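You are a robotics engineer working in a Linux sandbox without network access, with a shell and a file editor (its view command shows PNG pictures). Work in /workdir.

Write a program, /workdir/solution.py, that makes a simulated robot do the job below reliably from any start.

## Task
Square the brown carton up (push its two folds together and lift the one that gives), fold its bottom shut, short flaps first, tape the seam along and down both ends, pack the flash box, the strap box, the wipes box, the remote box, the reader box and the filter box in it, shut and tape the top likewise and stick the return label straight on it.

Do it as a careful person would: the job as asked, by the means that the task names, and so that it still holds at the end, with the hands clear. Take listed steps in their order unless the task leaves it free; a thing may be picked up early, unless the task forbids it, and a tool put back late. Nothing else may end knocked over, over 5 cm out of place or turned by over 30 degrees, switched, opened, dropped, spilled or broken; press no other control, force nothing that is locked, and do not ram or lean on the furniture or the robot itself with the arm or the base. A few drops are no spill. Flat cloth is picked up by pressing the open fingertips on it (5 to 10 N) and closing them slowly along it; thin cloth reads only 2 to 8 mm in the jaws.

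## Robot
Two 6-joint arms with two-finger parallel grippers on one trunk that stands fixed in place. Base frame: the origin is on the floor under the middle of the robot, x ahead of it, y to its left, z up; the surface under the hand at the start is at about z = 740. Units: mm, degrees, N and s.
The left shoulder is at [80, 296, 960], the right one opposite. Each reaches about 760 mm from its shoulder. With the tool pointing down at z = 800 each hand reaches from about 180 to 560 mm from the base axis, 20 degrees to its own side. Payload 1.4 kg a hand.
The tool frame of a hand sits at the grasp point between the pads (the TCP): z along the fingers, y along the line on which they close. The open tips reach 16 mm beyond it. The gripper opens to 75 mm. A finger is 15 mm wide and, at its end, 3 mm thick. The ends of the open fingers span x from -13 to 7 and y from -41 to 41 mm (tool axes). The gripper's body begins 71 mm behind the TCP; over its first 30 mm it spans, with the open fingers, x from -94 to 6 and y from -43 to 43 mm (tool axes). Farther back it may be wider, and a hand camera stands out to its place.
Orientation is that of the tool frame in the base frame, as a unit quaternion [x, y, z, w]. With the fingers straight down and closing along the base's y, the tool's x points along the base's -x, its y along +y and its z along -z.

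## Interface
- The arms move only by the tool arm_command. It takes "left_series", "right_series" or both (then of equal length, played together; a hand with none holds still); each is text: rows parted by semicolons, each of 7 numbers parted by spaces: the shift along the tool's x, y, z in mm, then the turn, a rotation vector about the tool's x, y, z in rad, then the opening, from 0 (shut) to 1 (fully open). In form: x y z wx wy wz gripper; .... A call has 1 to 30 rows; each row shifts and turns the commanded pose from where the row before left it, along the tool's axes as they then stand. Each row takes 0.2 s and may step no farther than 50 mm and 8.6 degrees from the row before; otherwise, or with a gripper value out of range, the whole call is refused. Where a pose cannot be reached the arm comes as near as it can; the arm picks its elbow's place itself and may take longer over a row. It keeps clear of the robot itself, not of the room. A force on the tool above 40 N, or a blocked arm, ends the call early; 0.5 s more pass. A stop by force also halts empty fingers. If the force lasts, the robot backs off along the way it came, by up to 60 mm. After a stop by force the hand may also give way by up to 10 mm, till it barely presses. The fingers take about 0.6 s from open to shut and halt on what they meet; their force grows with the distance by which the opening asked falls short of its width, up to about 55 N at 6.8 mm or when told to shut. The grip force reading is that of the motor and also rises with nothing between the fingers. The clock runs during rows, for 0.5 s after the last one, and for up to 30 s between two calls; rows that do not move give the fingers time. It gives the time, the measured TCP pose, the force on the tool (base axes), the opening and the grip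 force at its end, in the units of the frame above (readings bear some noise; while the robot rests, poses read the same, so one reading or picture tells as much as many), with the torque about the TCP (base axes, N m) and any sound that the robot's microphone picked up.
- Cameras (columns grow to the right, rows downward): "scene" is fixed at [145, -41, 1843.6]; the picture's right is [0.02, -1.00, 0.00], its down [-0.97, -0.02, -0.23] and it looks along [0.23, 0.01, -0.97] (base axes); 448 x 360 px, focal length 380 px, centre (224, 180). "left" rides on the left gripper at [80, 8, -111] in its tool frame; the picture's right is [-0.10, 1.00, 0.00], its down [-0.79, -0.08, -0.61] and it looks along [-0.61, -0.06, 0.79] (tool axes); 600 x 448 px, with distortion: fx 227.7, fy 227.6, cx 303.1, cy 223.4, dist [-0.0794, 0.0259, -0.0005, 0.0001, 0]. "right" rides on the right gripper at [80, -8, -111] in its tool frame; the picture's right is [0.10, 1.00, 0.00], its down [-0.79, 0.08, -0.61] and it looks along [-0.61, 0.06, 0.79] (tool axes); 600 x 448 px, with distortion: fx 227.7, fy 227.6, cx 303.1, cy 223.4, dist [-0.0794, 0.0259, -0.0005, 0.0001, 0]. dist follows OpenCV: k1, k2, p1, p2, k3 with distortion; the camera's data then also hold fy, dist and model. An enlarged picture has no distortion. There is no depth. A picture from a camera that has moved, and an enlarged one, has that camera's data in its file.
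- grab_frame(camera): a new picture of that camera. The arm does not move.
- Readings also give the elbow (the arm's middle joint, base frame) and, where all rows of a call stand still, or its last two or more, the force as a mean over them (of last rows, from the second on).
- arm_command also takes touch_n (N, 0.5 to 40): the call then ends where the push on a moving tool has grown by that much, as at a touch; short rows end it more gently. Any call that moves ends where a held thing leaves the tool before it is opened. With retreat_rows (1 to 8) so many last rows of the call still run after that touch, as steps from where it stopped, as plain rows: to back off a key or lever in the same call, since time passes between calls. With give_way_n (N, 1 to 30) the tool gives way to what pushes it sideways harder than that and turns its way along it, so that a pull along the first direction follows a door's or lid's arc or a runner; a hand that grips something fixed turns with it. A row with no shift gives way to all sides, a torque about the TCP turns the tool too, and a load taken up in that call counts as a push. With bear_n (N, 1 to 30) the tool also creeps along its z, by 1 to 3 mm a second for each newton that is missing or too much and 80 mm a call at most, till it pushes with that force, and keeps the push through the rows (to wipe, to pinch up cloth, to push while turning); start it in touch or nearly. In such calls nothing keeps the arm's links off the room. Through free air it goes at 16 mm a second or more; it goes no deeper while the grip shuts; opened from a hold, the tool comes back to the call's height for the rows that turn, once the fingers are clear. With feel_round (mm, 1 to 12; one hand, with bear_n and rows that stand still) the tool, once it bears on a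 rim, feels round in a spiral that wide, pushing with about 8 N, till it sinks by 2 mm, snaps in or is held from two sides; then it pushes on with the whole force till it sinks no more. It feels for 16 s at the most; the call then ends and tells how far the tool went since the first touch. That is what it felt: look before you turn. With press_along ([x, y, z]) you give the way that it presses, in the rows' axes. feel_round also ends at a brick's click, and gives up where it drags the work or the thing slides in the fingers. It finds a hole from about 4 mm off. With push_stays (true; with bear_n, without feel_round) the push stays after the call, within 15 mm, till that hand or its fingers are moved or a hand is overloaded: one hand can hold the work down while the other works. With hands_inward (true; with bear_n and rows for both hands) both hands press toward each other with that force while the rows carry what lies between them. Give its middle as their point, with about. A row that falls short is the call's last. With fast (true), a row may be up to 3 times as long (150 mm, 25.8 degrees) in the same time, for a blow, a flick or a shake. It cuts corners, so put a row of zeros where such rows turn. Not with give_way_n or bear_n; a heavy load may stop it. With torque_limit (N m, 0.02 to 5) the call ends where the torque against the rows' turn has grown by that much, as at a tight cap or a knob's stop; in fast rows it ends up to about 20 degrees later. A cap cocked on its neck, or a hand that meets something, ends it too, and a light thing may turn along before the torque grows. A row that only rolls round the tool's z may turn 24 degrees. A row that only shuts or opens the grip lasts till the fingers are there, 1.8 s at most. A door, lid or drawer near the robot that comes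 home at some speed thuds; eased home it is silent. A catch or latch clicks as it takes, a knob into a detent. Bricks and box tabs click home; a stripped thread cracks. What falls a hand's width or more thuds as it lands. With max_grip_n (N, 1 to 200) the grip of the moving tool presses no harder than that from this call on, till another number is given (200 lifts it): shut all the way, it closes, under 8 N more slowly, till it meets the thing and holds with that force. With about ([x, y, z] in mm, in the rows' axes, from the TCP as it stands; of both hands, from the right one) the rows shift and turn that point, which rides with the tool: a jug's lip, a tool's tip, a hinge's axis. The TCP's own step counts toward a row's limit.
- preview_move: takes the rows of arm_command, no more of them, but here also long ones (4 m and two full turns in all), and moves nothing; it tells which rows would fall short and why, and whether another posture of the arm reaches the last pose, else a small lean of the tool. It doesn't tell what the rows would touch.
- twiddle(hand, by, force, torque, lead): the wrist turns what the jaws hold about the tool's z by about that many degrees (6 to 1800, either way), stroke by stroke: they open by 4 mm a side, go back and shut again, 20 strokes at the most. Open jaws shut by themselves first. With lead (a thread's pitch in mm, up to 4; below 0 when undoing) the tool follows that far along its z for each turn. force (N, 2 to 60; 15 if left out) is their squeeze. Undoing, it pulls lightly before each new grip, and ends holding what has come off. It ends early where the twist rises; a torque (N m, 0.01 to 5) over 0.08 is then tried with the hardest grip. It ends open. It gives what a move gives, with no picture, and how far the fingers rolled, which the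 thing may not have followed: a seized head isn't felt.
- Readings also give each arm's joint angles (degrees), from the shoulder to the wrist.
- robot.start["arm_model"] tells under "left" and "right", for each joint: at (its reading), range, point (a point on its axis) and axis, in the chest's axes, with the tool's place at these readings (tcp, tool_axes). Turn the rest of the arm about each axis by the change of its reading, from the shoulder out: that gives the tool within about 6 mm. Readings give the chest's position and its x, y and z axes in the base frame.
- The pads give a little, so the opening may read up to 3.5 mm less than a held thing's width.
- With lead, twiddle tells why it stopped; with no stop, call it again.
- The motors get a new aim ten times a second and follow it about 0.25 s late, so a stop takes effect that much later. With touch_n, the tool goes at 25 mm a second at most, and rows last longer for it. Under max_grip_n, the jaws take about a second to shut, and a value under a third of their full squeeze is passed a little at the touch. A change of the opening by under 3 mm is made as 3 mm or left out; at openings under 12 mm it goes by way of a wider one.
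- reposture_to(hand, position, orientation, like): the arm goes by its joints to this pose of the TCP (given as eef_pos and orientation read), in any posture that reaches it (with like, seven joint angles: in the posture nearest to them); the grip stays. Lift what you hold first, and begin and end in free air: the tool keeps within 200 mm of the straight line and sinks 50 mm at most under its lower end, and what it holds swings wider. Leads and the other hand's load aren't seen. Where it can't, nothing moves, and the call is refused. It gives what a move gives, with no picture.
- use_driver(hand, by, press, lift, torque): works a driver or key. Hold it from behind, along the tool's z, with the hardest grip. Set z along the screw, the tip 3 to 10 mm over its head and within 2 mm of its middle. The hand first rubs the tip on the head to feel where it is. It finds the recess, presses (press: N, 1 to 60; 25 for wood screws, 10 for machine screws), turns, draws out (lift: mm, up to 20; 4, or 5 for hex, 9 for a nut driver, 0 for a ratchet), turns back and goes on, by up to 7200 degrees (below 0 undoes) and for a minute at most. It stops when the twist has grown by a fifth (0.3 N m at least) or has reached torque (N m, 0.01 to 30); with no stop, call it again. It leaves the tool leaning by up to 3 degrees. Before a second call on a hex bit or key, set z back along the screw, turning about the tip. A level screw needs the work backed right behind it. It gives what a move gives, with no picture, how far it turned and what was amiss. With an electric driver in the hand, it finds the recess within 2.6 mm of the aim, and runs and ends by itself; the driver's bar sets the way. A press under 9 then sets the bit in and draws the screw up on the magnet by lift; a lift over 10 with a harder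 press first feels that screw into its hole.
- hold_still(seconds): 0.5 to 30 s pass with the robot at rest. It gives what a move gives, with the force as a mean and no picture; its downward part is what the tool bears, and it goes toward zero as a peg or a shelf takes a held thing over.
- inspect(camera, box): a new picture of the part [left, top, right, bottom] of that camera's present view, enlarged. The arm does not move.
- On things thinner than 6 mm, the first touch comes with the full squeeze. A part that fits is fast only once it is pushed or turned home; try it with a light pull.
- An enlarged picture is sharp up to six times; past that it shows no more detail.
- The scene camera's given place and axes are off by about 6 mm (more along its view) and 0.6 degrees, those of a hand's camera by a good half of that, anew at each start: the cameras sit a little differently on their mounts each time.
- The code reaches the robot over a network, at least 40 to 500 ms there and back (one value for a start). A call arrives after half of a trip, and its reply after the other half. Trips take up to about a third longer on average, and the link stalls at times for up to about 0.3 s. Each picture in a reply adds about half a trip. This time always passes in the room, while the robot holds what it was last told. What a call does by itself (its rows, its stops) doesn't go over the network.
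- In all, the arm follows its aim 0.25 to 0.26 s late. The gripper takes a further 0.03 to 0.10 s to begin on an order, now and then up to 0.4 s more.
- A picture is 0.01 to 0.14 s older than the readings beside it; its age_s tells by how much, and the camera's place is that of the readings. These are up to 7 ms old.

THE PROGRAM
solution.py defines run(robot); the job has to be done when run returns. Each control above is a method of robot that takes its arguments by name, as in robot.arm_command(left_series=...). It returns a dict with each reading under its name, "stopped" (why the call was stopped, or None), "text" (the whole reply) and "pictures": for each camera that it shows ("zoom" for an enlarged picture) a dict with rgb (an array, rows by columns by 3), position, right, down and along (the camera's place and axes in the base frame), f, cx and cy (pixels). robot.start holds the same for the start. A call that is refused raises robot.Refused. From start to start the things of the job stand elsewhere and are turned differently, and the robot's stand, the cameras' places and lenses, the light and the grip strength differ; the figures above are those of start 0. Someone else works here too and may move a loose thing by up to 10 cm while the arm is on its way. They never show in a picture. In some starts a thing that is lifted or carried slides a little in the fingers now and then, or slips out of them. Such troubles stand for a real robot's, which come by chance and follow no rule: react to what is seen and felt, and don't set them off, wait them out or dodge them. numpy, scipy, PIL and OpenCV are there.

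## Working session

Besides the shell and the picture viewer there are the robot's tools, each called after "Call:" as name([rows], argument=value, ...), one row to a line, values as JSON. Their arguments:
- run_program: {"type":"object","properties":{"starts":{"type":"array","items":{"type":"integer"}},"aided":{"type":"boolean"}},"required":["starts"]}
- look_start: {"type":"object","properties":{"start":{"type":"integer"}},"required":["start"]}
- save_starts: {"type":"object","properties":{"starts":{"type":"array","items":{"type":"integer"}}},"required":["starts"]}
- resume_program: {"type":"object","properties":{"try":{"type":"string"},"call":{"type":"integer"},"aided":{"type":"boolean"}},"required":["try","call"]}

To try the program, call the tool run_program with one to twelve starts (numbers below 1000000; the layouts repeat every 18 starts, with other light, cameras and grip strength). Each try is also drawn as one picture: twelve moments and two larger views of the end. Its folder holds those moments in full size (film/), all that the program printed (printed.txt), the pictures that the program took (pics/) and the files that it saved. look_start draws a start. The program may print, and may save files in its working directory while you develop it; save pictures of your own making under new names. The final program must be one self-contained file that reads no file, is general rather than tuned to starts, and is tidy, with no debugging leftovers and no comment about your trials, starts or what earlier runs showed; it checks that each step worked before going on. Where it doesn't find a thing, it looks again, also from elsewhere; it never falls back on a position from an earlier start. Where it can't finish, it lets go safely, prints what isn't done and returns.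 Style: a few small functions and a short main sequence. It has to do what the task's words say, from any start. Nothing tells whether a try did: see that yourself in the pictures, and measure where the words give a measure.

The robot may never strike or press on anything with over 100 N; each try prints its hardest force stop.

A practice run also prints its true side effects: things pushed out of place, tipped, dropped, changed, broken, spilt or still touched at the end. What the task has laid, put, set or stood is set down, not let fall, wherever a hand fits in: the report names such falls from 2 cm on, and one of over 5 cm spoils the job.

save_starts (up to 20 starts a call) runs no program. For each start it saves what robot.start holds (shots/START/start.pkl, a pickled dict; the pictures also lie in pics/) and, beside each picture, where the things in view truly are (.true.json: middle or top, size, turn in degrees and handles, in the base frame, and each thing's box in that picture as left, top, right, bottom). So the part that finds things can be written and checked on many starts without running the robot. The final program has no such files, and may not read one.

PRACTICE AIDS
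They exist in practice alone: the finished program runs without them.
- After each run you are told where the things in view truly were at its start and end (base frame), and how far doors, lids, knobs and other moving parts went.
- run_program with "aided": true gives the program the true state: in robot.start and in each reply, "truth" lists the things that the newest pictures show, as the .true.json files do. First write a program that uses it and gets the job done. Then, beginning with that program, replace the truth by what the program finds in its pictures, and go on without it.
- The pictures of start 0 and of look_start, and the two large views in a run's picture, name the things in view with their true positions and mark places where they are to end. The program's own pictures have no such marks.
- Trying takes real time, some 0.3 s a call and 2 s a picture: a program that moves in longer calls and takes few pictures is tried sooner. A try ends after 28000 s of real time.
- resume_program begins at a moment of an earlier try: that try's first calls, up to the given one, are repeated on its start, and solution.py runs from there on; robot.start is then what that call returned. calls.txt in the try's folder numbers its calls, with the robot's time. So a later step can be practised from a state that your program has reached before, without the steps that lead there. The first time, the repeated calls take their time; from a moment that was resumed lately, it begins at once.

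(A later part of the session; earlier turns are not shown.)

```bash
cd /workdir; cat src/1_arm.py src/2_rig.py
```

```text
"""Sets up a flat carton, tapes its bottom, packs six boxes, tapes its top and labels it.

Lengths are in mm, angles in degrees and forces in N. All places are in the calibrated base frame.
"""
import contextlib
import functools
import itertools
import re
from collections import namedtuple

import cv2
import numpy as np
from scipy.optimize import least_squares
from scipy.spatial.transform import Rotation


class Failed(Exception):
    """A step could not be done."""


# ---------------------------------------------------------------- geometry

X, Y, Z = np.eye(3)
ZERO = np.zeros(3)
DOWN = np.diag([-1., 1., -1.])
TABLE = 740
RANDOM = np.random.default_rng(0)


def vec(*values):
    return np.array(values, float)


def norm(v):
    return np.linalg.norm(v, axis=-1)


def sin(deg):
    return np.sin(np.radians(deg))


def cos(deg):
    return np.cos(np.radians(deg))


def atan2(y, x):
    return np.degrees(np.arctan2(y, x))


def wrap(deg, period=360):
    return (deg + period / 2) % period - period / 2


def rot(axis, deg):
    """Rotation matrices about a unit axis, for one angle or an array of them."""
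    cross = np.array([[0, -axis[2], axis[1]], [axis[2], 0, -axis[0]], [-axis[1], axis[0], 0]])
    deg = np.asarray(deg, float)[..., None, None]
    return np.eye(3) + sin(deg) * cross + (1 - cos(deg)) * (cross @ cross)


def rotvec(R):
    return Rotation.from_matrix(R).as_rotvec(degrees=True)


def turned(v):
    return Rotation.from_rotvec(v, degrees=True).as_matrix()


def lean(left=0, ahead=0, yaw=0):
    """Tool pointing down, its top leaning to the left and its tip ahead, all turned by yaw."""
    return rot(Z, yaw) @ rot(X, -left) @ rot(Y, -ahead) @ DOWN


def corners(low, high):
    return np.array(list(itertools.product(*zip(low, high))), float)


class Place(namedtuple('Place', 'x y yaw')):
    """A frame that lies level; heights in it are those of the base frame."""

    @property
    def R(self):
        return rot(Z, self.yaw)

    def at(self, *local):
        return self.world(vec(*local))

    def world(self, points):
        return points @ self.R.T + vec(self.x, self.y, 0)

    def local(self, points):
        return (points - vec(self.x, self.y, 0)) @ self.R

    def moved(self, x=0, y=0, yaw=0):
        return Place(*self.at(x, y, 0)[:2], self.yaw + yaw)

    def apart(self, other):
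        """How far a point 100 mm out is moved at most by going from this place to the other."""
        return np.hypot(self.x - other.x, self.y - other.y) + 1.75 * abs(wrap(self.yaw - other.yaw))

    def toward(self, end, share):
        return Place(*(vec(*self) + share * (vec(*end.facing(self.yaw, 360)) - self)))

    def facing(self, yaw, period=180):
        """The same place, described with the one of its equivalent turns that is nearest to yaw."""
        return self._replace(yaw=yaw + wrap(self.yaw - yaw, period))


class Block(namedtuple('Block', 'place low high')):
    """An upright box between two corners, which are given in a place's frame."""

    def distance(self, points):
        local = self.place.local(points)
        out = np.maximum(vec(*self.low) - local, local - vec(*self.high))
        return norm(np.maximum(out, 0)) + np.minimum(out.max(-1), 0)

    def corners(self):
        return self.place.world(corners(self.low, self.high))


# ---------------------------------------------------------------- arm model

LEFT, RIGHT = HANDS = 'left', 'right'
SIDE = {LEFT: 1, RIGHT: -1}
SHOULDER = {hand: vec(60, 300 * SIDE[hand], 960) for hand in HANDS}
AXES = np.array([Z, Y, Y, Y, X, Z])
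LINKS = np.array([(20, 0, 0), (0, 0, 264), (-60, 0, 245), (0, 0, 73.9), (0, 0, 0), (43.9, 0, 166.4)])
LOWER, UPPER = vec(-140, -88, 20, -88, -88, -118), vec(140, 118, 168, 88, 88, 118)
SERVO_GIVE = np.degrees(1 / vec(80, 80, 80, 10, 10, 10))  # degrees per N m, shown by the readings
GEAR_GIVE = vec(0, .035, 0, .3, .3, 0)  # degrees per N m, hidden from the readings
WEIGHTS = [(1, 13.7, (0, 0, 132)), (2, 9.8, (-30, 0, 122)), (3, 4.4, (0, 0, 37)), (4, 3.9, (0, 0, 38)),
           (5, 6.9, (0, 0, 95))]  # joint, weight and where it acts in that joint's frame
LINK_BALLS = {1: [(0, 0, 130, 45)], 2: [(0, 0, 0, 55), (-55, 0, 70, 42), (-60, 0, 150, 42)],
              3: [(0, 0, 0, 42), (-55, 0, 74, 38)], 4: [(0, 0, 0, 35)]}  # for each joint: middles and radii
HAND_BALLS = np.array([(-20, 20, -80, 28), (-20, -20, -80, 28), (-70, 20, -85, 28), (-70, -20, -85, 28),
                       (-44, 0, -120, 32), (87, 0, -125, 20), (50, 0, -125, 12), (15, 0, -125, 12)], float)
FINGER_BALLS = np.array([(-3, 1, 8, 9), (-12, 4, -14, 15), (-20, 8, -45, 22), (-62, 8, -50, 24)], float)
TIP = vec(-2, 0, 17)
ORIGIN = Place(0, 0, 0)
TRUNK = [Block(ORIGIN, (-300, -420, 0), (178, 420, 872)), Block(ORIGIN, (-150, -70, 0), (30, 70, 2000))]


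def chain(q, base=ZERO):
    """Origin and axes of each joint's frame, and last of the tool."""
    p, R, frames = base + np.zeros(np.shape(q)[:-1] + (3,)), np.eye(3), []
    for axis, link, angle in zip(AXES, LINKS, np.moveaxis(q, -1, 0)):
        R = R @ rot(axis, angle)
        frames.append((p, R))
        p = p + R @ link
    return frames + [(p, R)]


def forward(q, base):
    return chain(q, base)[-1]


def inverse(p, R, base):
    """Joint angles for a tool pose; out of reach, the elbow's angle falls below its limit."""
    wrist = p - R @ LINKS[5] - base
    swing = atan2(wrist[..., 1], wrist[..., 0])
    M = rot(Z, -swing) @ R
    pitch = wrap(atan2(M[..., 0, 2], M[..., 2, 2]) - 120) + 120
    tilt = -np.degrees(np.arcsin(np.clip(M[..., 1, 2], -1, 1)))
    M = rot(X, -tilt) @ rot(Y, -pitch) @ M
    out, up = norm(wrist[..., :2]) - 20 - 73.9 * sin(pitch), wrist[..., 2] - 73.9 * cos(pitch)
    upper, fore = norm(LINKS[1:3])
    stretch = (out ** 2 + up ** 2 - upper ** 2 - fore ** 2) / (2 * upper * fore)
    bend = np.degrees(np.arccos(np.clip(stretch, -1, 1))) - 100 * np.maximum(stretch - 1, 0)
    lift = atan2(out, up) - atan2(fore * sin(bend), upper + fore * cos(bend))
    bend = bend + atan2(60, 245)
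    return np.stack([swing, lift, bend, pitch - lift - bend, tilt, atan2(M[..., 1, 0], M[..., 0, 0])], -1)


def slack(q):
    """Degrees that are left to each joint's limits."""
    return np.minimum(q - LOWER, UPPER - q)


def torques(frames, point, force, last=5):
    """Joint torques (N m) from a force at a point of the link behind the joint last."""
    return np.stack([(R @ axis * np.cross(point - p, force)).sum(-1) * (joint <= last)
                     for joint, (axis, (p, R)) in enumerate(zip(AXES, frames))], -1) / 1000


def sag(q):
    frames = chain(q)
    return GEAR_GIVE * sum(torques(frames, frames[joint][0] + frames[joint][1] @ vec(*at), -weight * Z, joint)
                           for joint, weight, at in WEIGHTS)


def balls(q, base, opening, held=()):
    """Middles and radii of balls that cover an arm and what it holds."""
    frames, finger = chain(q, base), FINGER_BALLS + vec(0, opening / 2, 0, 0)
    groups = [*LINK_BALLS.items(), (6, [*HAND_BALLS, *finger, *(finger * vec(1, -1, 1, 1)), *held])]
    middles = [frames[joint][0][..., None, :] + vec(*group)[:, :3] @ np.swapaxes(frames[joint][1], -1, -2)
               for joint, group in groups]
    return np.concatenate(middles, -2), vec(*(ball[3] for _, group in groups for ball in group))


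class Way(namedtuple('Way', 'p R grip force at', defaults=(0, ZERO, TIP))):
    """Puts the tool's point at on p, with the axes R, the jaws grip mm apart, pushing with force."""

    @property
    def tcp(self):
        return self.p - self.R @ self.at

    def but(self, shift=ZERO, **changes):
        return self._replace(p=self.p + shift, **changes)

    def toward(self, end, count):
        """Evenly spaced ways from this one to end."""
        p, turn = self.tcp + self.R @ end.at, rotvec(self.R.T @ end.R)
        return [Way(p + u * (end.p - p), self.R @ turned(u * turn), end.grip,
                    self.force + u * (end.force - self.force), end.at) for u in np.arange(1, count + 1) / count]


class Grasp(namedtuple('Grasp', 'p R')):
    """The tool's pose in the frame of what it holds."""

    def local(self, points):
        return (points - self.p) @ self.R

    def pose(self, p, R):
        """The held thing's pose for one of the tool."""
        return p - R @ self.R.T @ self.p, R @ self.R.T

    def slid(self, x, z, angle):
        return Grasp(self.p + self.R @ (x, 0, z), self.R @ rot(Y, angle))

    def way(self, at, point, axes, grip=0, force=ZERO):
        """Puts the held thing's point at on point, with these axes."""
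        return Way(point, axes @ self.R, grip, force, self.local(at))


Load = namedtuple('Load', 'weight middle balls', defaults=(0, ZERO, ()))  # in the tool's frame


# ---------------------------------------------------------------- moving

RESTS = [vec(swing, -8, 110, 72, 0, 0) for swing in (20, 60, 105)]


class Arm:
    """One arm: its calibration, its last readings and what it was last told."""

    def __init__(self, hand, reply):
        self.hand, self.base = hand, SHOULDER[hand]
        self.load, self.held, self.grasp = Load(), None, None
        self.offsets, self.mount = np.zeros((2, 6))
        self.read(reply)
        self.mounted = Lens.of(reply['pictures'][hand], self.reading)
        self.aim, self.sent = Way(ZERO, DOWN, self.width), None
        self.adopt()

    def read(self, reply):
        hand, side = self.hand, SIDE[self.hand]
        swing, lift, _, bend, pitch, tilt, roll = self.angles = reply[hand + '_joint angles']
        self.q = vec(-side * swing, lift, bend, pitch, -side * (tilt - 90), -side * roll)
        self.reading = vec(*reply[hand + '_eef_pos']), Rotation.from_quat(reply[hand + '_orientation']).as_matrix()
        self.force, self.torque = vec(*reply[hand + '_wrist_force']), vec(*reply[hand + '_wrist_torque'])
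        self.width = reply[hand + '_gripper_width']

    def commanded(self):
        """The pose that the motors pull toward, roughly, as their load shows it."""
        frames = chain(self.q)
        load = torques(frames, frames[-1][0], self.force) + [R @ axis @ self.torque for axis, (_, R) in zip(AXES, frames)]
        return forward(self.q - SERVO_GIVE * load, SHOULDER[self.hand])

    def adopt(self):
        """Goes on from where the arm is, after a stop."""
        self.sent, self.aim, self.unsure = self.commanded(), Way(*self.pose(), self.aim.grip, ZERO, ZERO), True

    def carry(self, thing=None, grasp=None):
        """Notes what the hand holds, and how."""
        self.held, self.grasp, self.load = thing, grasp, Load()
        if thing:
            _, _, weight, middle, cover = thing.freight
            self.load = Load(weight, grasp.local(middle), np.c_[grasp.local(cover[:, :3]), cover[:, 3]])

    def burden(self, q, force=ZERO, at=TIP):
        frames = chain(q)
        p, R = frames[-1]
        return torques(frames, p + R @ self.load.middle, -self.load.weight * Z) - torques(frames, p + R @ at, force)

    def joints(self):
        return self.q + self.offsets + sag(self.q) + GEAR_GIVE * self.burden(self.q)

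    def pose(self):
        return forward(self.joints(), self.base)

    def point(self, at=TIP):
        p, R = self.pose()
        return p + R @ at

    def solve(self, ways):
        return inverse(np.array([way.tcp for way in ways]), np.array([way.R for way in ways]), self.base)

    def way(self, q, grip=0):
        return Way(*forward(q, self.base), grip, ZERO, ZERO)

    def give(self, q, way):
        return self.offsets + sag(q) + (SERVO_GIVE + GEAR_GIVE) * self.burden(q, way.force, way.at)

    def posture(self, way):
        """Joint angles for a way. Where it is out of reach, the tool gives up its lean sooner than its place."""
        def miss(q):
            p, R = forward(q, self.base)
            return np.r_[p + R @ way.at - way.p, rotvec(way.R.T @ R)]

        q, = self.solve([way])
        low, high = vec(LOWER + (1, 1, 6, 1, 1, 1), UPPER - 1) + self.give(np.clip(q, LOWER, UPPER), way)
        if (q < low).any() or (q > high).any():
            q = least_squares(miss, np.clip(q, low + .5, high - .5), bounds=(low, high), max_nfev=15).x
        return q

    def command(self, way):
        """The pose to ask for so that the soft arm takes up a way and pushes as it says."""
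        q = self.posture(way)
        return forward(np.clip(q - self.give(q, way), LOWER + 1, UPPER - 1), SHOULDER[self.hand])

    def balls(self):
        return balls(self.joints(), self.base, self.width, self.load.balls)


def ball_gaps(middles, radii, others, sizes):
    """How far each ball of one arm is from the other arm, less the margin that the robot keeps round their links."""
    radii, sizes = (each + 12 * (np.arange(len(each)) < 7) for each in (radii, sizes))
    return (norm(middles[..., None, :] - others[..., None, :, :]) - sizes).min(-1) - radii


def row_text(start, end, grip):
    (p0, R0), (p1, R1) = start, end
    return ' '.join('%.5f' % v for v in (*(R0.T @ (p1 - p0)), *np.radians(rotvec(R0.T @ R1)), min(grip / 75, 1)))


def row_number(stopped):
    return int(next(iter(re.findall(r'row (\d+)', stopped)), 1))


def rows_between(start, end, step, turn):
    return int(max(norm(end[0] - start[0]) / step, norm(rotvec(start[1].T @ end[1])) / turn)) + 1


class Rig:
    """The robot with its calibration, and the obstacles that it knows of."""

    def __init__(self, robot):
        self.robot, self.heard, self.moving = robot, '', False
        self.arms = {hand: Arm(hand, robot.start) for hand in HANDS}
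        self.left, self.right = self.arms.values()
        self.scene, self.scene_error = Lens.of(robot.start['pictures']['scene']), np.zeros(6)
        self.wood = {'scene': wood_tint(robot.start['pictures']['scene']['rgb'], self.scene)}
        self.blocks = {'table': [Block(ORIGIN, (0, -900, 0), (900, 900, 825)),
                                 Block(ORIGIN, (575, -900, 0), (1500, 900, 1100))]}

    def call(self, name, **arguments):
        reply = getattr(self.robot, name)(**arguments)
        for arm in self.arms.values():
            arm.read(reply)
        self.moving = name != 'hold_still'
        self.heard += reply.get('heard', '')
        return reply

    def wait(self, seconds=.5):
        self.call('hold_still', seconds=seconds)

    def move(self, step=15, turn=7, left=(), right=(), **options):
        """Leads one hand or both through their ways, in step. Gives the reason if they were stopped."""
        paths = {arm: ways for arm, ways in ((self.left, left), (self.right, right)) if ways}
        todo = [[arm.aim for arm in paths]]
        for ends in zip(*paths.values()):
            count = max(max(rows_between((a.tcp, a.R), (b.tcp, b.R), step, turn), int(norm(b.force - a.force) / 3) + 1)
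                        for a, b in zip(todo[-1], ends))
            todo += zip(*(a.toward(b, count) for a, b in zip(todo[-1], ends)))
        todo, stopped = todo[1:], None
        while todo and not stopped:
            rows, sent = [], [arm.sent for arm in paths]
            while todo and len(rows) < 30:
                poses = [Way(*arm.command(way), at=ZERO) for arm, way in zip(paths, todo[0])]
                parts = max(rows_between(a, b, 48, 8.4) for a, b in zip(sent, poses))
                sent = [Way(*a, at=ZERO).toward(b, parts)[0][:2] for a, b in zip(sent, poses)]
                rows.append(list(zip(todo[0] if parts > 1 else todo.pop(0), sent)))
            stopped = self.play(dict(zip(paths, zip(*rows))), options)
            if stopped and 'left the tool' in stopped and not any(arm.held for arm in paths):
                todo, stopped = [[way for way, _ in row] for row in rows[row_number(stopped) - 1:]] + todo, None
            if not stopped and any(norm(arm.point(arm.aim.at) - arm.aim.p) > 45 for arm in paths):
                stopped = 'held back'
        for arm in self.arms.values():
            if stopped and norm(arm.commanded()[0] - arm.sent[0]) > 25:
                arm.adopt()
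        return stopped

    def play(self, rows, options):
        poses = {arm: [arm.sent] + [pose for _, pose in rows[arm]] for arm in rows}
        series = {arm.hand + '_series': ';'.join(row_text(before, pose, way.grip)
                                                 for before, (way, pose) in zip(poses[arm], rows[arm])) for arm in rows}
        reply = self.call('arm_command', **series, **options)
        stopped = reply['stopped'] or next((key for key in reply if 'out of reach' in key), None)
        for arm in rows:
            arm.aim, arm.sent = rows[arm][-1]
            if stopped:
                arm.adopt()
            if stopped and "row's line" in stopped:
                (start, _), (end, R) = poses[arm][row_number(stopped) - 1:][:2]
                line = end - start
                arm.sent = start + line * ((arm.sent[0] - start) @ line) / max(line @ line, 1e-6), R
        return stopped

    def go(self, hand, *ways, **options):
        return self.move(**{hand: ways}, **options)

    def clearance(self, hand, q, grip, ignore=()):
        """Least distance from an arm in the postures q to the obstacles and the other arm; fingertips may come nearer."""
        middles, radii = balls(q, self.arms[hand].base, grip, self.arms[hand].load.balls)
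        radii = radii - 12 * np.isin(radii, FINGER_BALLS[:2, 3])
        blocks = TRUNK + [block for name in self.blocks if name not in ignore for block in self.blocks[name]]
        gaps = [block.distance(middles) - radii for block in blocks]
        for name, other in self.arms.items():
            if name != hand and name not in ignore:
                gaps.append(ball_gaps(middles, radii, *other.balls()))
        return np.min(gaps, (0, -1))

    def route(self, hand, start, end, grip):
        """Postures that lead from start to end with room to spare, by as short a way as is found."""
        def judged(stops):
            u = np.linspace(0, 1, 14)[:, None]
            q = (stops[:, :-1, None] * (1 - u) + stops[:, 1:, None] * u).reshape(len(stops), -1, 6)
            away = np.minimum(abs(q - start).max(-1) + rooms[0], abs(q - end).max(-1) + rooms[1])
            lack = np.maximum(np.minimum(away - 3, 25) - self.clearance(hand, q, grip), 0).max(-1)
            cost = norm(np.diff(stops, axis=1) * vec(1, 1, 1, .6, .6, .4)).sum(-1) + 12 * lack
            return stops[cost.argmin()], lack[cost.argmin()]

        rooms = self.clearance(hand, np.array([start, end]), grip)
        best, lack = judged(np.linspace(start, end, 4)[None])
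        for spread in (12, 25, 12, 40, 20, 8, 50, 25, 12, 6):
            if lack < 2:
                break
            stops = np.repeat(best[None], 80, 0)
            stops[1:, 1:3] += spread * (RANDOM.normal(size=(79, 1, 6)) + RANDOM.normal(size=(79, 2, 6))) / 1.4
            stops[:, 1:3] = np.clip(stops[:, 1:3], LOWER + 5, UPPER - 5)
            best, lack = judged(stops)
        if lack > 20:
            raise Failed(f'there is no free way for the {hand} arm')
        return best

    def travel(self, hand, way):
        """Takes a hand through free air to a way, round what is known to stand there."""
        arm = self.arms[hand]
        stops = self.route(hand, arm.posture(arm.aim), arm.posture(way), max(arm.width, way.grip))
        postures = [q for a, b in zip(stops, stops[1:]) for q in np.linspace(a, b, int(abs(b - a).max() / 6) + 2)[1:]]
        stopped = self.go(hand, *(arm.way(q, way.grip) for q in postures[:-1]), way, step=48, turn=8.4)
        if stopped:
            raise Failed(f'the {hand} arm was stopped on its way')
        if arm.unsure:
            with contextlib.suppress(self.robot.Refused):
                self.call('reposture_to', hand=hand, position=arm.sent[0].tolist(), like=list(arm.angles),
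                          orientation=Rotation.from_matrix(arm.sent[1]).as_quat().tolist())
                arm.unsure = False

    def rest(self, hand, level=0):
        """Draws an empty arm back, the farther the higher the level."""
        arm = self.arms[hand]
        way = arm.way(RESTS[level] * vec(SIDE[hand], 1, 1, 1, 1, 1))
        if norm(arm.aim.tcp - way.tcp) > 1:
            self.travel(hand, way)

    def lens(self, camera, given=None):
        """A camera's lens as calibrated, for its whole picture or for the given uncorrected one."""
        arm = self.arms.get(camera)
        if arm:
            return (given or arm.mounted).nudged(arm.mount).carried(*arm.pose())
        return (given or self.scene).nudged(self.scene_error)

    def picture(self, points, camera):
        """An enlarged picture of the room round these points, its lens with and without correction, and its scale."""
        if self.moving:
            self.wait()
        lens = self.lens(camera)
        pixels = np.clip(lens.project(points), 0, lens.size)
        half = lens.size / 2 * np.clip((np.ptp(pixels, axis=0) / lens.size).max(), 1 / 7, 1)
        middle = np.clip((pixels.min(0) + pixels.max(0)) / 2, half, lens.size - half)
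        box = [int(v) for v in (*(middle - half), *(middle + half))]
        picture = self.robot.inspect(camera=camera, box=box)['pictures']['zoom']
        given = Lens.of(picture, self.arms[camera].reading if camera in HANDS else None)
        return picture['rgb'], self.lens(camera, given), given, norm(points.mean(0) - lens.position) / given.f

    def view(self, points, camera='scene'):
        """A sorted picture of the room round these points, in which the arms count as unseen."""
        view = View.of(*self.picture(points, camera), self.wood[camera])
        for arm in self.arms.values():
            blank(view.kinds, view.lens, *balls(arm.joints(), arm.base, arm.width))
        return view
```

```bash
cd /workdir; cat src/4_things.py src/6_bench.py; cat tools/sm tools/ll; cat dev/exp_main.py; cat dev/cfg.json; nproc
```

```text
# ---------------------------------------------------------------- the things of the job

NEUTRAL, COLOURED = (GREY, DARK, WHITE), (RED, GREEN, BLUE, YELLOW)
BROWN = paint([CARD, TAPE], either=[*COLOURED, DARK])
CONTENTS = paint([CARD, TAPE, *COLOURED], [*NEUTRAL, PALE])
GUN_LEVEL = 769
ROLLER = vec(238.5, -33.5, GUN_LEVEL)  # in the lying gun's frame, whose x runs from the handle to the head
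OPEN, HALF_SHUT, SHUT = (0, 0, 0, 0), (0, 85, 0, 85), (90, 90, 90, 90)
AJAR = (50, 85, 50, 85), (0, 85, 50, 85)

# shape and solids are in the thing's frame; clue: kinds of pixel, the point that they show and their least area;
# period: the turn after which it looks the same; match: how well a picture has to agree
Thing = namedtuple('Thing', 'name shape solids clue period match freight', defaults=[None])
# what the jaws read on a thing and how hard they grip it, its weight and where that acts, and balls that cover it
Freight = namedtuple('Freight', 'width squeeze weight middle balls')


def drum(x, y, radius, half):
    return np.array([(x + radius * cos(a), y + radius * sin(a), z) for a in range(0, 360, 18) for z in (-half, half)])


def placed(shape, x, y, yaw):
    return posed(shape, vec(x, y, 0), rot(Z, yaw))


def box_thing(name, length, width, height, kinds):
    low, high = (-length / 2, -width / 2, 744), (length / 2, width / 2, 744 + height)
    shape = [halo(vec(*low) - (12, 12, 0), vec(*high) + (12, 12, 0), kinds[:1]),
             (corners(low, high), paint(kinds, [GREY, WHITE, PALE], [*COLOURED, DARK]))]
    level = 744 + height / 2
    return Thing(name + ' box', shape, [(low, high)], (kinds, (0, 0, high[2]), 500), 90 if length == width else 180, .6,
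                 Freight(width - .5, 25, 1, level * Z, vec(*((x * (length / 2 - 16), 0, level, 22) for x in (-1, 0, 1)))))


@functools.cache
def carton(height, upper=OPEN, lower=OPEN, axes=((1, 0, 0), (0, 1, 0), (0, 0, 1)), shear=90):
    """The carton with its middle at a height and with these axes: x along the seam, z to the upper flaps.

    The flaps' angles count inward and are given for the left, near, right and far one.
    """
    across = vec(cos(shear), sin(shear), 0)
    ring = [x * X + y * across for x, y in ((110, 75), (-110, 75), (-110, -75), (110, -75))]
    parts = []
    for a, b, inward, *angles in zip(ring, np.roll(ring, -1, 0), (-Y, X, Y, -X), upper, lower):
        hinges = [np.array([end + side * 50.5 * Z - thick * inward for end in (a, b) for thick in (-1, 1.5)])
                  for side in (1, -1)]
        parts += [np.vstack(hinges)] + [np.vstack([hinge, hinge + 76 * (side * cos(angle) * Z + sin(angle) * inward)])
                                        for side, hinge, angle in zip((1, -1), hinges, angles)]
    contents = [(corners((-100, -65, -45), (100, 65, 15)), CONTENTS)] * (lower == SHUT)
    shape = posed([(points, BROWN) for points in parts] + contents, height * Z, vec(*axes).T)
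    low, high = points_of(shape).min(0), points_of(shape).max(0)
    return Thing('carton', [halo(low - (20, 20, 0), high + 20, [CARD]), (points_of(shape), 0 * BROWN), *shape],
                 [(low, high)], ((CARD,), (0, 0, height), 3000), 180, .58)


def points_of(shape):
    return np.vstack([points for points, _ in solid(shape)])


def lying(shear=90):
    """The carton on a long wall, opened by this angle, with its bottom flaps toward -x."""
    return carton(742 + 75 * sin(shear), axes=((0, -1, 0), (0, 0, 1), (-1, 0, 0)), shear=shear) if shear else FLAT


GUN_SHAPE = [(drum(235, -32.5, 11.5, 27), paint([DARK], [TAPE, CARD, GREY])),
             (corners((-57, -9.5, -15), (70, 9.5, 15)), paint([RED])),
             (drum(131, 26, 54, 25), paint([TAPE, RED], [CARD]))]
GUN_BALLS = vec((-40, 0, 16), (0, 0, 16), (105, 3, 30), (105, 50, 30), (155, 3, 30), (155, 50, 30), (195, -12, 30),
                (228, -25, 28))
GUN = Thing('tape gun', posed(GUN_SHAPE, GUN_LEVEL * Z, np.eye(3)),
            [((-57, -11, 0), (73, 11, 787)), ((77, -28, 0), (185, 80, 798)), ((170, -45, 0), (250, 20, 798))],
            ((TAPE,), (131, 26, 785), 500), 360, .65,
            Freight(21.8, 200, 4.6, vec(60, 10, 773), np.insert(GUN_BALLS, 2, GUN_LEVEL, 1)))
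TRAY = Thing('tray', [(np.vstack([drum(x, y, 15, 6) for x in (-150, 150) for y in (-85, 85)]) + 746 * Z,
                       paint([TEAL, PALE], [*COLOURED, *NEUTRAL]))],
             [((-165, -100, 0), (165, 100, 753))], ((TEAL, PALE), (0, 0, 746), 2000), 180, .55)
FLAT = Thing('carton', [(corners((-127, -185, 742), (127, 185, 750)), BROWN)], [((-127, -185, 0), (127, 185, 753))],
             ((CARD,), (0, 0, 746), 3000), 180, .8)
FEEDER = Thing('label feeder', [(corners((-24, -59, 740), (84, 59, 811)), paint([DARK, GREY], [TEAL, PALE], [WHITE])),
                                (corners((-57, -38, 815), (57, 38, 815)), paint([WHITE], [GREY], [DARK]))],
               [((-57, -60, 0), (85, 60, 816))], ((WHITE,), (0, 0, 815), 1500), 360, .75)
LEAFLET = Thing('leaflet', [(np.array([(x, y, z) for x, z in ((0, 742), (134, 1005)) for y in (-210, 210)]),
                             paint([WHITE, CARD, TAPE], [GREY], [DARK])),
                            (corners((-40, -210, TABLE), (-2, 210, TABLE)), 3 * paint([], either=set(KINDS) - {WHITE}))],
                [((22 * k, -210, 0), (195, 210, 785 + 44 * k)) for k in range(6)], None, 360, .3)
TOP = Thing('table', [(corners((0, -620, TABLE), (820, 620, TABLE)),
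                       paint([WOOD], [CARD, TAPE, TEAL, PALE, *COLOURED], [WHITE]))],
            [((0, -620, 0), (820, 620, TABLE)), ((520, -620, 0), (820, 620, 880))], None, 360, .4)
UPSIDE_DOWN, UPRIGHT = 866.5, 792.5  # heights of the carton's middle
PAPER = paint([WHITE], [GREY, DARK])
HELD_LABEL = Thing('label', [(vec(*((x, y, z) for x, z in ((10, 0), (111, -26)) for y in (-38, 38))), PAPER)], [], None,
                   360, .4, Freight(.3, 200, 0, ZERO, vec((45, 0, -8, 40), (90, 0, -20, 40))))
STUCK_LABEL = Thing('label', [(corners((-57, -38, 846), (57, 38, 846)), PAPER)], [], ((WHITE,), (0, 0, 846), 1500), 180, .6)
ON_END = carton(TABLE + 111, SHUT, OPEN, ((0, 0, -1), (0, 1, 0), (1, 0, 0)))._replace(period=360)
BOXES = [box_thing('flash', 88, 52, 40, (DARK, GREY)), box_thing('strap', 90, 44, 32, (RED,)),
         box_thing('wipes', 76, 48, 28, (GREEN,)), box_thing('remote', 74, 40, 26, (BLUE,)),
         box_thing('reader', 66, 42, 22, (WHITE, GREY)), box_thing('filter', 54, 54, 20, (YELLOW,))]


def box_size(box):
    (low, high), = box.solids
    return vec(*high) - low


def on_its_side(box):
    length, width, height = box_size(box)
    return box_thing(box.name.split()[0], length, height, width, box.clue[0])


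def fingers(width):
    sections = (16.5, (0, 6), 2.5), (13.5, (-4.5, 7), 3.8), (-15, (-29.6, 6.3), 10.8)
    one = np.array([(x, width / 2 + y, z) for z, ends, thick in sections for x in ends for y in (0, thick)])
    return [(one * vec(1, side, 1), paint([DARK, GREY])) for side in (1, -1)]


def search(views, shape, starts):
    """The best place for a shape that is found from any of these starts."""
    def model(*x):
        return placed(shape, *x)

    def lack(x):
        return -sum(view.score(model(*x)) for view in views)

    tries = [fit(views, model, start, (12, 12, 6), 1) for start in sorted(starts, key=lack)[:4]]
    return Place(*fit(views, model, min(tries, key=lack), (4, 4, 2), 3))


def around(points, margin):
    return corners(points.min(0) - vec(margin, margin, 0), points.max(0) + vec(margin, margin, 0))


# ---------------------------------------------------------------- looking and planning

ROOM = corners((-500, -1500, TABLE), (1500, 1500, TABLE))


class Bench(Rig):
    """The robot at the table, with the places where it has last seen the things."""

    def __init__(self, robot):
        super().__init__(robot)
        self.places, self.forms = {}, {}

    def note(self, thing, place):
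        self.places[thing.name], self.forms[thing.name] = place, thing
        self.blocks[thing.name] = [Block(place, *solid) for solid in thing.solids]
        return place

    def forget(self, name):
        self.blocks.pop(name, None)

    def postures(self, hand, count=30000):
        """Random postures that hold the tool, pointing downward, over the table."""
        q = RANDOM.uniform((-75, -25, 35, -72, -72, -108), (75, 75, 155, 80, 72, 108), (count, 6))
        p, R = forward(q, self.arms[hand].base)
        q = q[(p[:, 0] > 240) & (p[:, 2] > 820) & (p[:, 2] < 1080) & (R[:, 2, 2] < -.1)]
        return q[self.clearance(hand, q, 75) > 22]

    def outlook(self, hand, point, offset):
        """A posture in which a hand's camera sees a point from about this offset, clear of the fingers."""
        q, lens = self.postures(hand), self.arms[hand].mounted
        p, R = forward(q, self.arms[hand].base)
        eye = p + R @ lens.position
        sight = np.einsum('nij,ni->nj', R, point - eye) / norm(point - eye)[:, None]
        cost = norm(eye - point - offset) + 600 * np.maximum(norm(sight - (-.15, 0, .99)) - .2, 0)
        return self.arms[hand].way(q[cost.argmin()], 75)

    def hand_view(self, hand, points, side):
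        self.travel(hand, self.outlook(hand, points.mean(0), vec(*side) / norm(side) * (130 + norm(np.ptp(points, axis=0)) / 2)))
        return self.view(points, hand)

    def looks(self, points, near, free):
        """Ever more views of some points: as the arms stand, with the free ones drawn back, and from their cameras."""
        yield [self.view(points, camera) for camera in ('scene', *near)]
        for hand in free:
            self.rest(hand, 2)
        scene = self.view(points)
        yield [scene]
        for side in (-.2, 0, 1), (-.5, .5, 1), (-.5, -.5, 1):
            for hand in sorted(free, key=lambda hand: norm(SHOULDER[hand] - points.mean(0)))[:1]:
                yield [scene, self.hand_view(hand, points, side)]

    def sweep(self, free):
        """Views of the whole table."""
        yield [self.view(ROOM)]
        for hand in free:
            for y in 520, 330, 120:
                middle = vec(self.places['table'].x + 200, SIDE[hand] * y, TABLE)
                yield [self.hand_view(hand, around(middle[None], 220), (-.3, 0, 1))]
            self.rest(hand, 2)

    def guesses(self, thing, view, near=ORIGIN, reach=np.inf):
        """Places on the table, clear of other things, where a view shows a patch of a thing's colour."""
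        kinds, point, least = thing.clue
        others = [block for other in (GUN, FEEDER, LEAFLET) if other.name != thing.name
                  for block in self.blocks.get(other.name, ())]
        spots = [spot for spot in view.blobs(kinds, point[2], least)
                 if self.inset(spot) > 0 and norm(spot[:2] - near[:2]) < reach
                 and all(block.distance(spot) > 0 for block in others)]
        return [Place(*spot[:2], yaw).moved(-point[0], -point[1]) for spot in spots[:6]
                for yaw in range(-90, thing.period - 90, 15)]

    def inset(self, points):
        """How far points lie inside the table's edge."""
        return -self.blocks['table'][0].distance(points * (1, 1, 0) + 370 * Z)

    def spot(self, forms, views, starts, least=.5):
        """The form and place of a thing that agree best with these views, if one shows this share of it well."""
        found = [(form, search(views, form.shape, starts)) for form in forms if starts]
        found.sort(key=lambda hit: -sum(view.score(placed(hit[0].shape, *hit[1])) for view in views))
        for form, place in found[:1]:
            shape = placed(form.shape, *place)
            sights = [(view.seen(shape), view.match(shape) - form.match) for view in views]
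            if any(seen > least and fits > 0 for seen, fits in sights) and all(
                    seen < .3 or fits > -.3 for seen, fits in sights):
                return form, place
        return None

    def find(self, *forms, near=(), free=HANDS):
        """Looks for a thing, in any of these forms, round its last place and then everywhere.

        near: hands whose cameras help from where they are; free: those that may be moved for a better look.
        """
        name = forms[0].name
        last, found = self.places.get(name), None
        if last:
            points = np.vstack([points_of(placed(form.shape, *last)) for form in forms])
            found = self.spot(forms, [self.view(around(points, 30), camera) for camera in ('scene', *near)], [last], .3)
            if not found or found[1].apart(last) > 30:
                found = self.seek(forms, self.looks(around(points, 130), near, free), last, 220)
        found = found or self.seek(forms, self.sweep(free), ORIGIN, np.inf)
        if not found:
            raise Failed(f'the {name} is not to be seen')
        return self.note(found[0], found[1].facing((last or ORIGIN).yaw, found[0].period))

    def examine(self, *forms):
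        """Tells which of these forms a thing has, with the help of a look from the side."""
        place = self.find(*forms)
        points = around(np.vstack([points_of(placed(form.shape, *place)) for form in forms]), 20)
        views = [self.view(points), self.hand_view(RIGHT, points, (-.8, -.5, .6))]
        self.rest(RIGHT, 1)
        form, found = self.spot(forms, views, [place], .3) or (self.forms[forms[0].name], place)
        self.note(form, found.facing(place.yaw, form.period))
        return form

    def seek(self, forms, looks, near, reach):
        for views in looks:
            guesses = [guess for view in views for guess in self.guesses(forms[0], view, near, reach)]
            found = self.spot(forms, views, [near] * (near != ORIGIN) + guesses)
            if found:
                return found
        return None

    def stays(self, name, near):
        """Tells whether a thing is still where it was last seen, as far as pictures from here show."""
        form, place = self.forms[name], self.places[name]
        shape = placed(form.shape, *place)
        views = [self.view(around(points_of(shape), 30), camera) for camera in ('scene', *near)]
        views = [view for view in views if view.seen(shape) > .25]
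        return not views or (max(view.match(shape) for view in views) > form.match - .2
                             and search(views, form.shape, [place]).apart(place) < 20)

    def survey(self):
        """Finds the table and what lies on it in the scene camera's picture. Gives the things that it shows well."""
        view = self.view(ROOM)
        table = self.note(TOP, search([view], TOP.shape, [(x, y, 0) for x in (200, 300) for y in (0, 150)]))
        wood = view.lens.lift(np.argwhere(view.kinds.T == WOOD), TABLE)
        wood = table.local(wood[(self.inset(wood) > 0) & (wood[:, 0] < table.x + 250)])
        self.blocks['table'][0] = Block(table, (0, np.percentile(wood[:, 1], .3), 0), (820, 620, TABLE))
        starts = [table.moved(x, y, yaw) for x in (410, 450, 490) for y in range(-100, 101, 50) for yaw in (-20, 0, 20)]
        leaflet = search([view], LEAFLET.shape, starts)
        self.note(LEAFLET, leaflet if 380 < table.local(leaflet.at(0, 0, 0))[0] < 540 else table.moved(390))
        shown = []
        for thing in TRAY, FLAT, GUN, FEEDER:
            found = self.spot([thing], [view], self.guesses(thing, view))
            if found:
                shown.append(thing)
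                self.note(thing, found[1].facing(0, thing.period))
        return view, shown

    def finger_postures(self, hand, backdrop, count):
        """Postures, unlike each other, in which the scene camera shows both fingertips against a light ground."""
        light = cv2.blur(np.isin(backdrop.kinds, (WOOD, CARD, WHITE)).astype(np.float32), (15, 15)) > .9
        q, lens = self.postures(hand, 60000), backdrop.lens
        p, R = forward(q, self.arms[hand].base)
        tips = p[:, None] + vec((0, 40, 12), (0, -40, 12)) @ R.transpose(0, 2, 1)
        column, row = np.clip(lens.project(tips), 0, lens.size - 1).astype(int).T
        sight = abs(np.einsum('nij,ni->nj', R, p - lens.position)) / norm(p - lens.position)[:, None]
        ahead = p + (R @ (-.3, 0, .95)) * (p[:, 2:] - TABLE) / np.maximum(-R[:, 2:] @ (-.3, 0, .95), .1)
        good = (light[row, column].all(0) & (np.minimum(row, column).min(0) > 10) & (sight[:, 1] < .6)
                & (sight[:, 2] < .8) & (p[:, 2] < 1000) & (REGION.distance(ahead) < -60) & (SIDE[hand] * p[:, 1] > -130))
        middles, radii = balls(q[good], self.arms[hand].base, 75)
        q = np.array([k for k, ends, m in zip(q[good], tips[good], middles)
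                      if not hidden(lens.position, ends, m[:15], radii[:15] + 15).any()])
        if len(q) < count:
            raise Failed('the scene camera does not show the work place')
        chosen, weights = [q[0]], vec(2, 2, 1.5, 1, 1, .7)
        while len(chosen) < count:
            chosen.append(q[np.min([norm((q - k) * weights) for k in chosen], 0).argmax()])
        return chosen

    def finger_shots(self, hand, backdrop):
        arm, shots, chosen = self.arms[hand], [], self.finger_postures(hand, backdrop, 11)
        while chosen:
            q = chosen.pop(int(np.argmin([norm(k - arm.q) for k in chosen])))
            self.travel(hand, arm.way(q, 75))
            for camera, points in ('scene', arm.point() + corners((-60,) * 3, (60,) * 3)), (hand, ROOM):
                picture = self.picture(points, camera)
                shots.append(Shot(camera, hand, arm.joints() - arm.offsets, arm.width, picture))
        self.rest(hand, 2)
        self.wood[hand] = np.median([wood_tint(*shot.view[:2]) for shot in shots if shot.camera == hand], 0)
        return [shot._replace(view=View.of(*shot.view, self.wood[shot.camera])) for shot in shots]

    def calibrate(self):
        """Shows the fingers to the scene camera and the table to the hands' cameras, and solves for their errors."""
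        for hand in HANDS:
            self.rest(hand, 2)
        backdrop, things = self.survey()
        self.blocks['unknown'] = [Block(self.places['table'], (0, -620, 0), (820, 620, 815))]
        shots = [Shot('scene', None, None, 0, self.view(around(points_of(placed(t.shape, *self.places[t.name])), 40)))
                 for t in things]
        for attempt in range(2):
            shots += [shot for hand in HANDS for shot in self.finger_shots(hand, backdrop)]
            calibration = Calibration(shots, things, [self.places[thing.name] for thing in things])
            if calibration.solve() < 1.6:
                break
        self.scene_error, errors = calibration.split(calibration.errors)
        for hand, arm in self.arms.items():
            arm.offsets, arm.mount, arm.base = errors[hand]
            arm.aim = Way(*arm.pose(), arm.aim.grip, ZERO, ZERO)
        del self.blocks['unknown']
#!/bin/bash
# sm RUN...: short account of each start of these runs
for r in "$@"; do for d in /workdir/runs/$(printf %03d $r)_start*; do echo "== $(basename $d) last: $(grep '^===' $d/log.txt | tail -1 | cut -c5-) | $(grep -h ^CAL $d/log.txt | cut -d' ' -f2 | xargs) rej $(grep -c '^?' $d/log.txt)"
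awk '/^===/{s=$2} /^(FAIL|EXC|MOVED|LIMIT)|out of reach|stopped/{print "  after " s ": " $0}' $d/log.txt | sed 's/  */ /g; s/ q\[[^]]*\]//' | cut -c1-${W:-190} | head -${N:-8}; done; done
#!/bin/bash
# ll [start] [from-pattern] [lines]: log of the newest run
sed 's/  */ /g; s/\[ /[/g; s/ \]/]/g; s/\. / /g; s/\.\]/]/g; s/ q\[[^]]*\]/'"${Q:+&}"'/' $(/workdir/tools/last $1)/log.txt | sed -n "/${2:-.}/,\$p" | grep -vE "${V:-travel}" | cut -c1-${W:-170} | head -${3:-60}
from hooks import *
import json
def key(s): return s[1].__name__+''.join(map(str,s[2:]))
def run(robot):
    cfg=json.load(open('/workdir/dev/cfg.json')); G.peeks=cfg.get('peeks',()); keys=[key(s) for s in STEPS]; first=0
    if robot.start['t']>0: job,name=restore(robot); first=keys.index({'pack_four':'pack3'}.get(name,name))+1
    else: job=Job(robot)
    G.job=job
    for s in STEPS[first:]:
        job.attempt(*s[1:])
        if s[1].__name__=='pack': robot.grab_frame(camera='left'); robot.grab_frame(camera='scene'); log('>> BOXES',boxes_line())
        if key(s) in('tape_bottom','tape_top') and cfg.get('ends'): ends(job,(UPRIGHT if key(s)=='tape_top' else UPSIDE_DOWN)+52.5)
        save(job,key(s))
        if key(s)==cfg['until']: break
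{"until":"stick_label","peeks":[],"ends":1}
2
```

```bash
cd /workdir; cat tools/last; grep -n '' runs/127_start21/log.txt | sed 's/  */ /g; s/\[ /[/g; s/ \]/]/g; s/\. / /g; s/\.\]/]/g' | sed -n '/=== turn_gun/,$p' | grep -v travel | cut -c1-230 | head -60
```

```text
#!/bin/bash
# last [start] : folder of the newest run (of that start)
ls -d /workdir/runs/[0-9]*_start${1:-*} | sort | tail -1
74:=== turn_gun call 145 t=228.4 cpu 28 wall 226
75:@146 square/form/find carton [496.8 132.1 0.5] off[-3.2 2.1 0.5]
76:@147 lay_out/approach/find carton [496.8 132.6 0.5] off[-3.2 2.6 0.5]
79:@153 lay_out/approach/find carton [496.3 131.6 1] off[-3.7 1.6 1]
80:#154 t=244.3 square/lay_out/approach l p[493.1 252.5 828.6] e[-1.1 0.9 -1.4] F[-0.6 0.1 -1.1] w0.0 q[0 33 96 32 16 -2] 
81:#154 t=244.3 square/lay_out/approach r p[498.5 11.4 833.1] e[0 -0.2 3.1] F[0.4 -0.3 -0.5] w0.0 q[32 49 67 40 -2 36] 
82:#155 t=247.7 square/lay_out/approach l p[495.6 252.4 768.2] e[1.4 0.9 3.2] F[-0.3 0 0.5] w0.0 q[0 40 100 20 16 -2] 
83:#155 t=247.7 square/lay_out/approach r p[500.9 11.9 769.9] e[2.5 0.3 4.9] F[-0.2 0.6 -0.1] w0.0 q[32 55 72 29 -2 36] 
84:#160 t=252.3 square/lay_out l p[493.8 253.7 750.5] e[-0.4 2.1 3.5] F[-0.6 1.1 8.4] w0.0 q[0 42 101 17 16 -3] 
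85:#160 t=252.3 square/lay_out r p[500.7 11.7 756.2] e[2.3 0.1 9.2] F[1 -0.1 10.1] w0.0 q[32 56 73 27 -2 36] 
86:#161 t=256.7 square/lay_out l p[509.2 182.1 753.5] e[-1.1 6.4 -6.5] F[0.3 1 -0.2] w0.0 q[-9 46 91 23 15 -4] 
87:#161 t=256.7 square/lay_out r p[450.9 -54.2 758.4] e[-0.8 2.8 -1.6] F[0.6 0.7 0.5] w0.0 q[28 41 102 14 -1 40] 
88:#162 t=258.4 square/lay_out l p[509.7 179.8 823.6] e[-0.6 4.1 -6.4] F[-1.3 -0.2 -0.7] w0.0 q[-9 39 86 34 15 -4] 
89:#162 t=258.4 square/lay_out r p[450.1 -57 826.8] e[-1.5 0 -3.2] F[-0.6 -0.4 0.1] w0.0 q[28 33 98 27 -1 40] 
90:@162 square/lay_out carton [481 59.4 -14.2] off[-19 -70.6 -14.2]
93:@166 square/lay_out/find carton [487 69.4 -15.7] off[-13 -60.6 -15.7]
94:@167 square/approach/find carton [486.5 69.4 -15.7] off[-13.5 -60.6 -15.7]
97:@173 square/approach/find carton [486 69.9 -15.2] off[-3.4 2 0.8]
98:#174 t=281.2 square/approach l p[527.2 256.3 829.8] e[0.5 -2.5 -0.2] F[2.4 1.2 -1.1] w0.0 q[12 42 94 18 52 3] 
99:#174 t=281.2 square/approach r p[424.9 -124.2 828.9] e[0.9 -3.6 0.2] F[-1.7 -0.3 0.4] w35.0 q[18 16 148 -40 -6 56] 
100:#175 t=286.5 square/approach l p[527.5 257 743.2] e[1 -0.8 3.2] F[-0.7 -0.8 5.8] w0.0 q[12 55 95 4 52 2] 
101:#175 t=286.5 square/approach r p[422.8 -120.7 742.6] e[-1.2 -0.1 2.6] F[-3.2 -2.6 7.4] w34.8 q[19 41 147 -64 -6 56] 
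102:#180 t=290.2 square/steer r p[425.3 -119.4 752.3] e[1.3 1.2 1.9] F[0.4 0.6 -1.5] w35.0 q[19 38 147 -62 -6 56] 
103:#181 t=291.1 square/steer r p[425.2 -120.4 751.2] e[1.2 0.2 2.7] F[-0.6 0.9 1.7] w35.0 q[19 39 147 -62 -6 56] 
104:#182 t=292.0 square/steer r p[426.5 -113.9 751.5] e[0.4 -1 3] F[-0.8 -0.4 1.2] w35.0 q[20 39 146 -62 -5 57] 
105:#183 t=292.9 square/steer r p[425.6 -113.9 749.2] e[-0.5 -1 1.8] F[-0.4 -0.4 0.4] w35.0 q[20 39 146 -62 -6 57] 
106:#184 t=293.8 square/steer r p[426 -113.5 749.8] e[-0.2 -0.7 1.2] F[0.6 0.1 -1.4] w35.0 q[20 39 146 -62 -5 57] 
107:#185 t=294.7 square/steer r p[428.1 -108.7 750.9] e[0.7 -0.6 2.3] F[0.2 0.3 -0.7] w35.0 q[20 39 145 -61 -5 57] 
108:#186 t=295.6 square/steer r p[429.5 -105.6 750.4] e[0.6 -3.4 1.8] F[0.1 -0.3 -0.3] w35.0 q[21 39 145 -61 -4 58] 
109:#187 t=302.5 square l p[507.2 234.2 743.7] e[-17.7 -17.8 3.7] F[1.2 3.3 5.6] w0.0 q[11 55 98 5 56 0] 
110:#187 t=302.5 square r p[457.1 -29.7 890.5] e[11.6 11.6 23.9] F[-0.7 -3.1 1.2] w35.0 q[30 16 132 -30 2 63] 
111:#188 t=308.0 square l p[506.9 234.4 745.1] e[0 0 0] F[0.7 0.3 -1.7] w0.0 q[11 55 97 6 56 0] stopped in row 21 (right hand): the arm was blocked (hand on something 
112:#188 t=308.0 square r p[493.1 72.2 911.2] e[-0 -0 -0] F[-0.5 -0.1 0.5] w35.0 q[41 30 100 -2 16 66] stopped in row 21 (right hand): the arm was blocked (hand on something 
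113:FAIL do:1491 < square:1684 < attempt:1875 a hand was stopped
114:>> lw=110 in[455 127 822] -105.0
115:#190 t=309.2 recover l p[506.4 233 748.2] e[-0.6 -1.4 3.1] F[-0.1 -0.5 2.3] w9.5 q[11 55 97 6 58 0] 
116:#191 t=311.7 recover l p[497.1 257.1 850.3] e[-0.5 3.8 -18.3] F[0.8 1 -0.6] w10.0 q[13 38 97 26 54 5] 
119:%197 form/examine/find scores [[57624], [53339], [56850], [61109], [69644], [70860], [57605]]
120:%198 examine/find/seek scores [[57430], [53713], [57358], [61318], [69761], [70752], [58323]]
121:@198 form/examine/find carton [500.6 112.1 -6.5] in[463 153 818] -97.0
124:%203 square/form/examine scores [[50697, 46366], [49498, 38576], [55361, 40967], [60657, 44246], [69086, 66735], [70350, 89557], [52965, 79685]]
125:@203 square/form/examine carton [499.6 110.6 -5.8] 
126:@205 square/approach/find carton [500.1 112.6 -6.5] in[463 153 818] -97.0
129:@211 square/approach/find carton [501.1 123.6 -7] lw=64 in[463 153 818] -97.0
130:#212 t=352.2 square/approach l p[508.7 266.4 831.6] e[0.1 -1 1.6] F[-1.5 -0.4 1.2] w0.0 q[13 45 86 37 49 7] 
131:#212 t=352.2 square/approach r p[467.4 -55 955.1] e[-1.7 -0.5 2.2] F[0 0.5 0.7] w35.0 q[19 15 106 12 -23 49] 
132:#213 t=362.6 square/approach l p[511.1 268.2 742.5] e[2.5 1.7 2.5] F[-0.6 -0.3 4.5] w0.0 q[13 56 87 24 49 7] 
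133:#213 t=362.6 square/approach r p[467.7 -55.7 743.4] e[-1.4 -1.3 3.4] F[-1 -2 5] w34.8 q[19 45 119 -30 -24 49] 
134:#218 t=367.7 square/steer r p[468.2 -55.7 871.7] e[-1 -1.2 -3.2] F[-0.3 0 -0.9] w35.0 q[19 24 115 -4 -23 49] 
135:#219 t=368.6 square/steer r p[467.8 -56.7 874.1] e[-1.3 -2.2 -4] F[0.2 0.4 -0.2] w35.0 q[19 23 114 -3 -23 49] 
136:#220 t=369.9 square/steer r p[476.7 -19.8 885.4] e[2.9 -3.1 7.2] F[-0.4 -1.1 0.5] w35.0 q[23 25 109 -3 -20 52] 
137:#221 t=370.8 square/steer r p[482 -16.6 887] e[8.2 0.1 19.3] F[-1.3 -1.8 4.5] w35.0 q[23 26 110 -6 -20 52] 
138:#222 t=371.7 square/steer r p[489.3 -13 888] e[15.5 3.7 32.4] F[-3.1 -2.7 6.2] w34.8 q[23 26 110 -9 -20 53] 
139:#223 t=372.6 square/steer r p[495.1 -8.1 888.7] e[21.4 8.6 46.2] F[-1.2 -3.2 7.6] w34.8 q[23 28 111 -14 -20 53] 
140:FAIL do:1491 < steer:1498 < square:1683 < attempt:1875 a hand was stopped
141:>> lw=70 in[471 151 819] -93.0
142:#225 t=374.0 recover l p[511 263.6 747.3] e[-0.4 -4.4 4.6] F[-1.8 0.9 1] w9.5 q[12 56 87 24 50 6] 
143:#226 t=376.7 recover l p[503.5 281.7 865.6] e[0 -3.2 -3.8] F[-1 -1.7 -0.5] w10.0 q[15 42 82 46 50 10] 
146:%230 form/examine/find scores [[58701], [54019], [57576], [61798], [70380], [71347], [55553]]
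147:@230 form/examine/find carton [512.1 108.6 -2] in[471 146 818] -92.0
```

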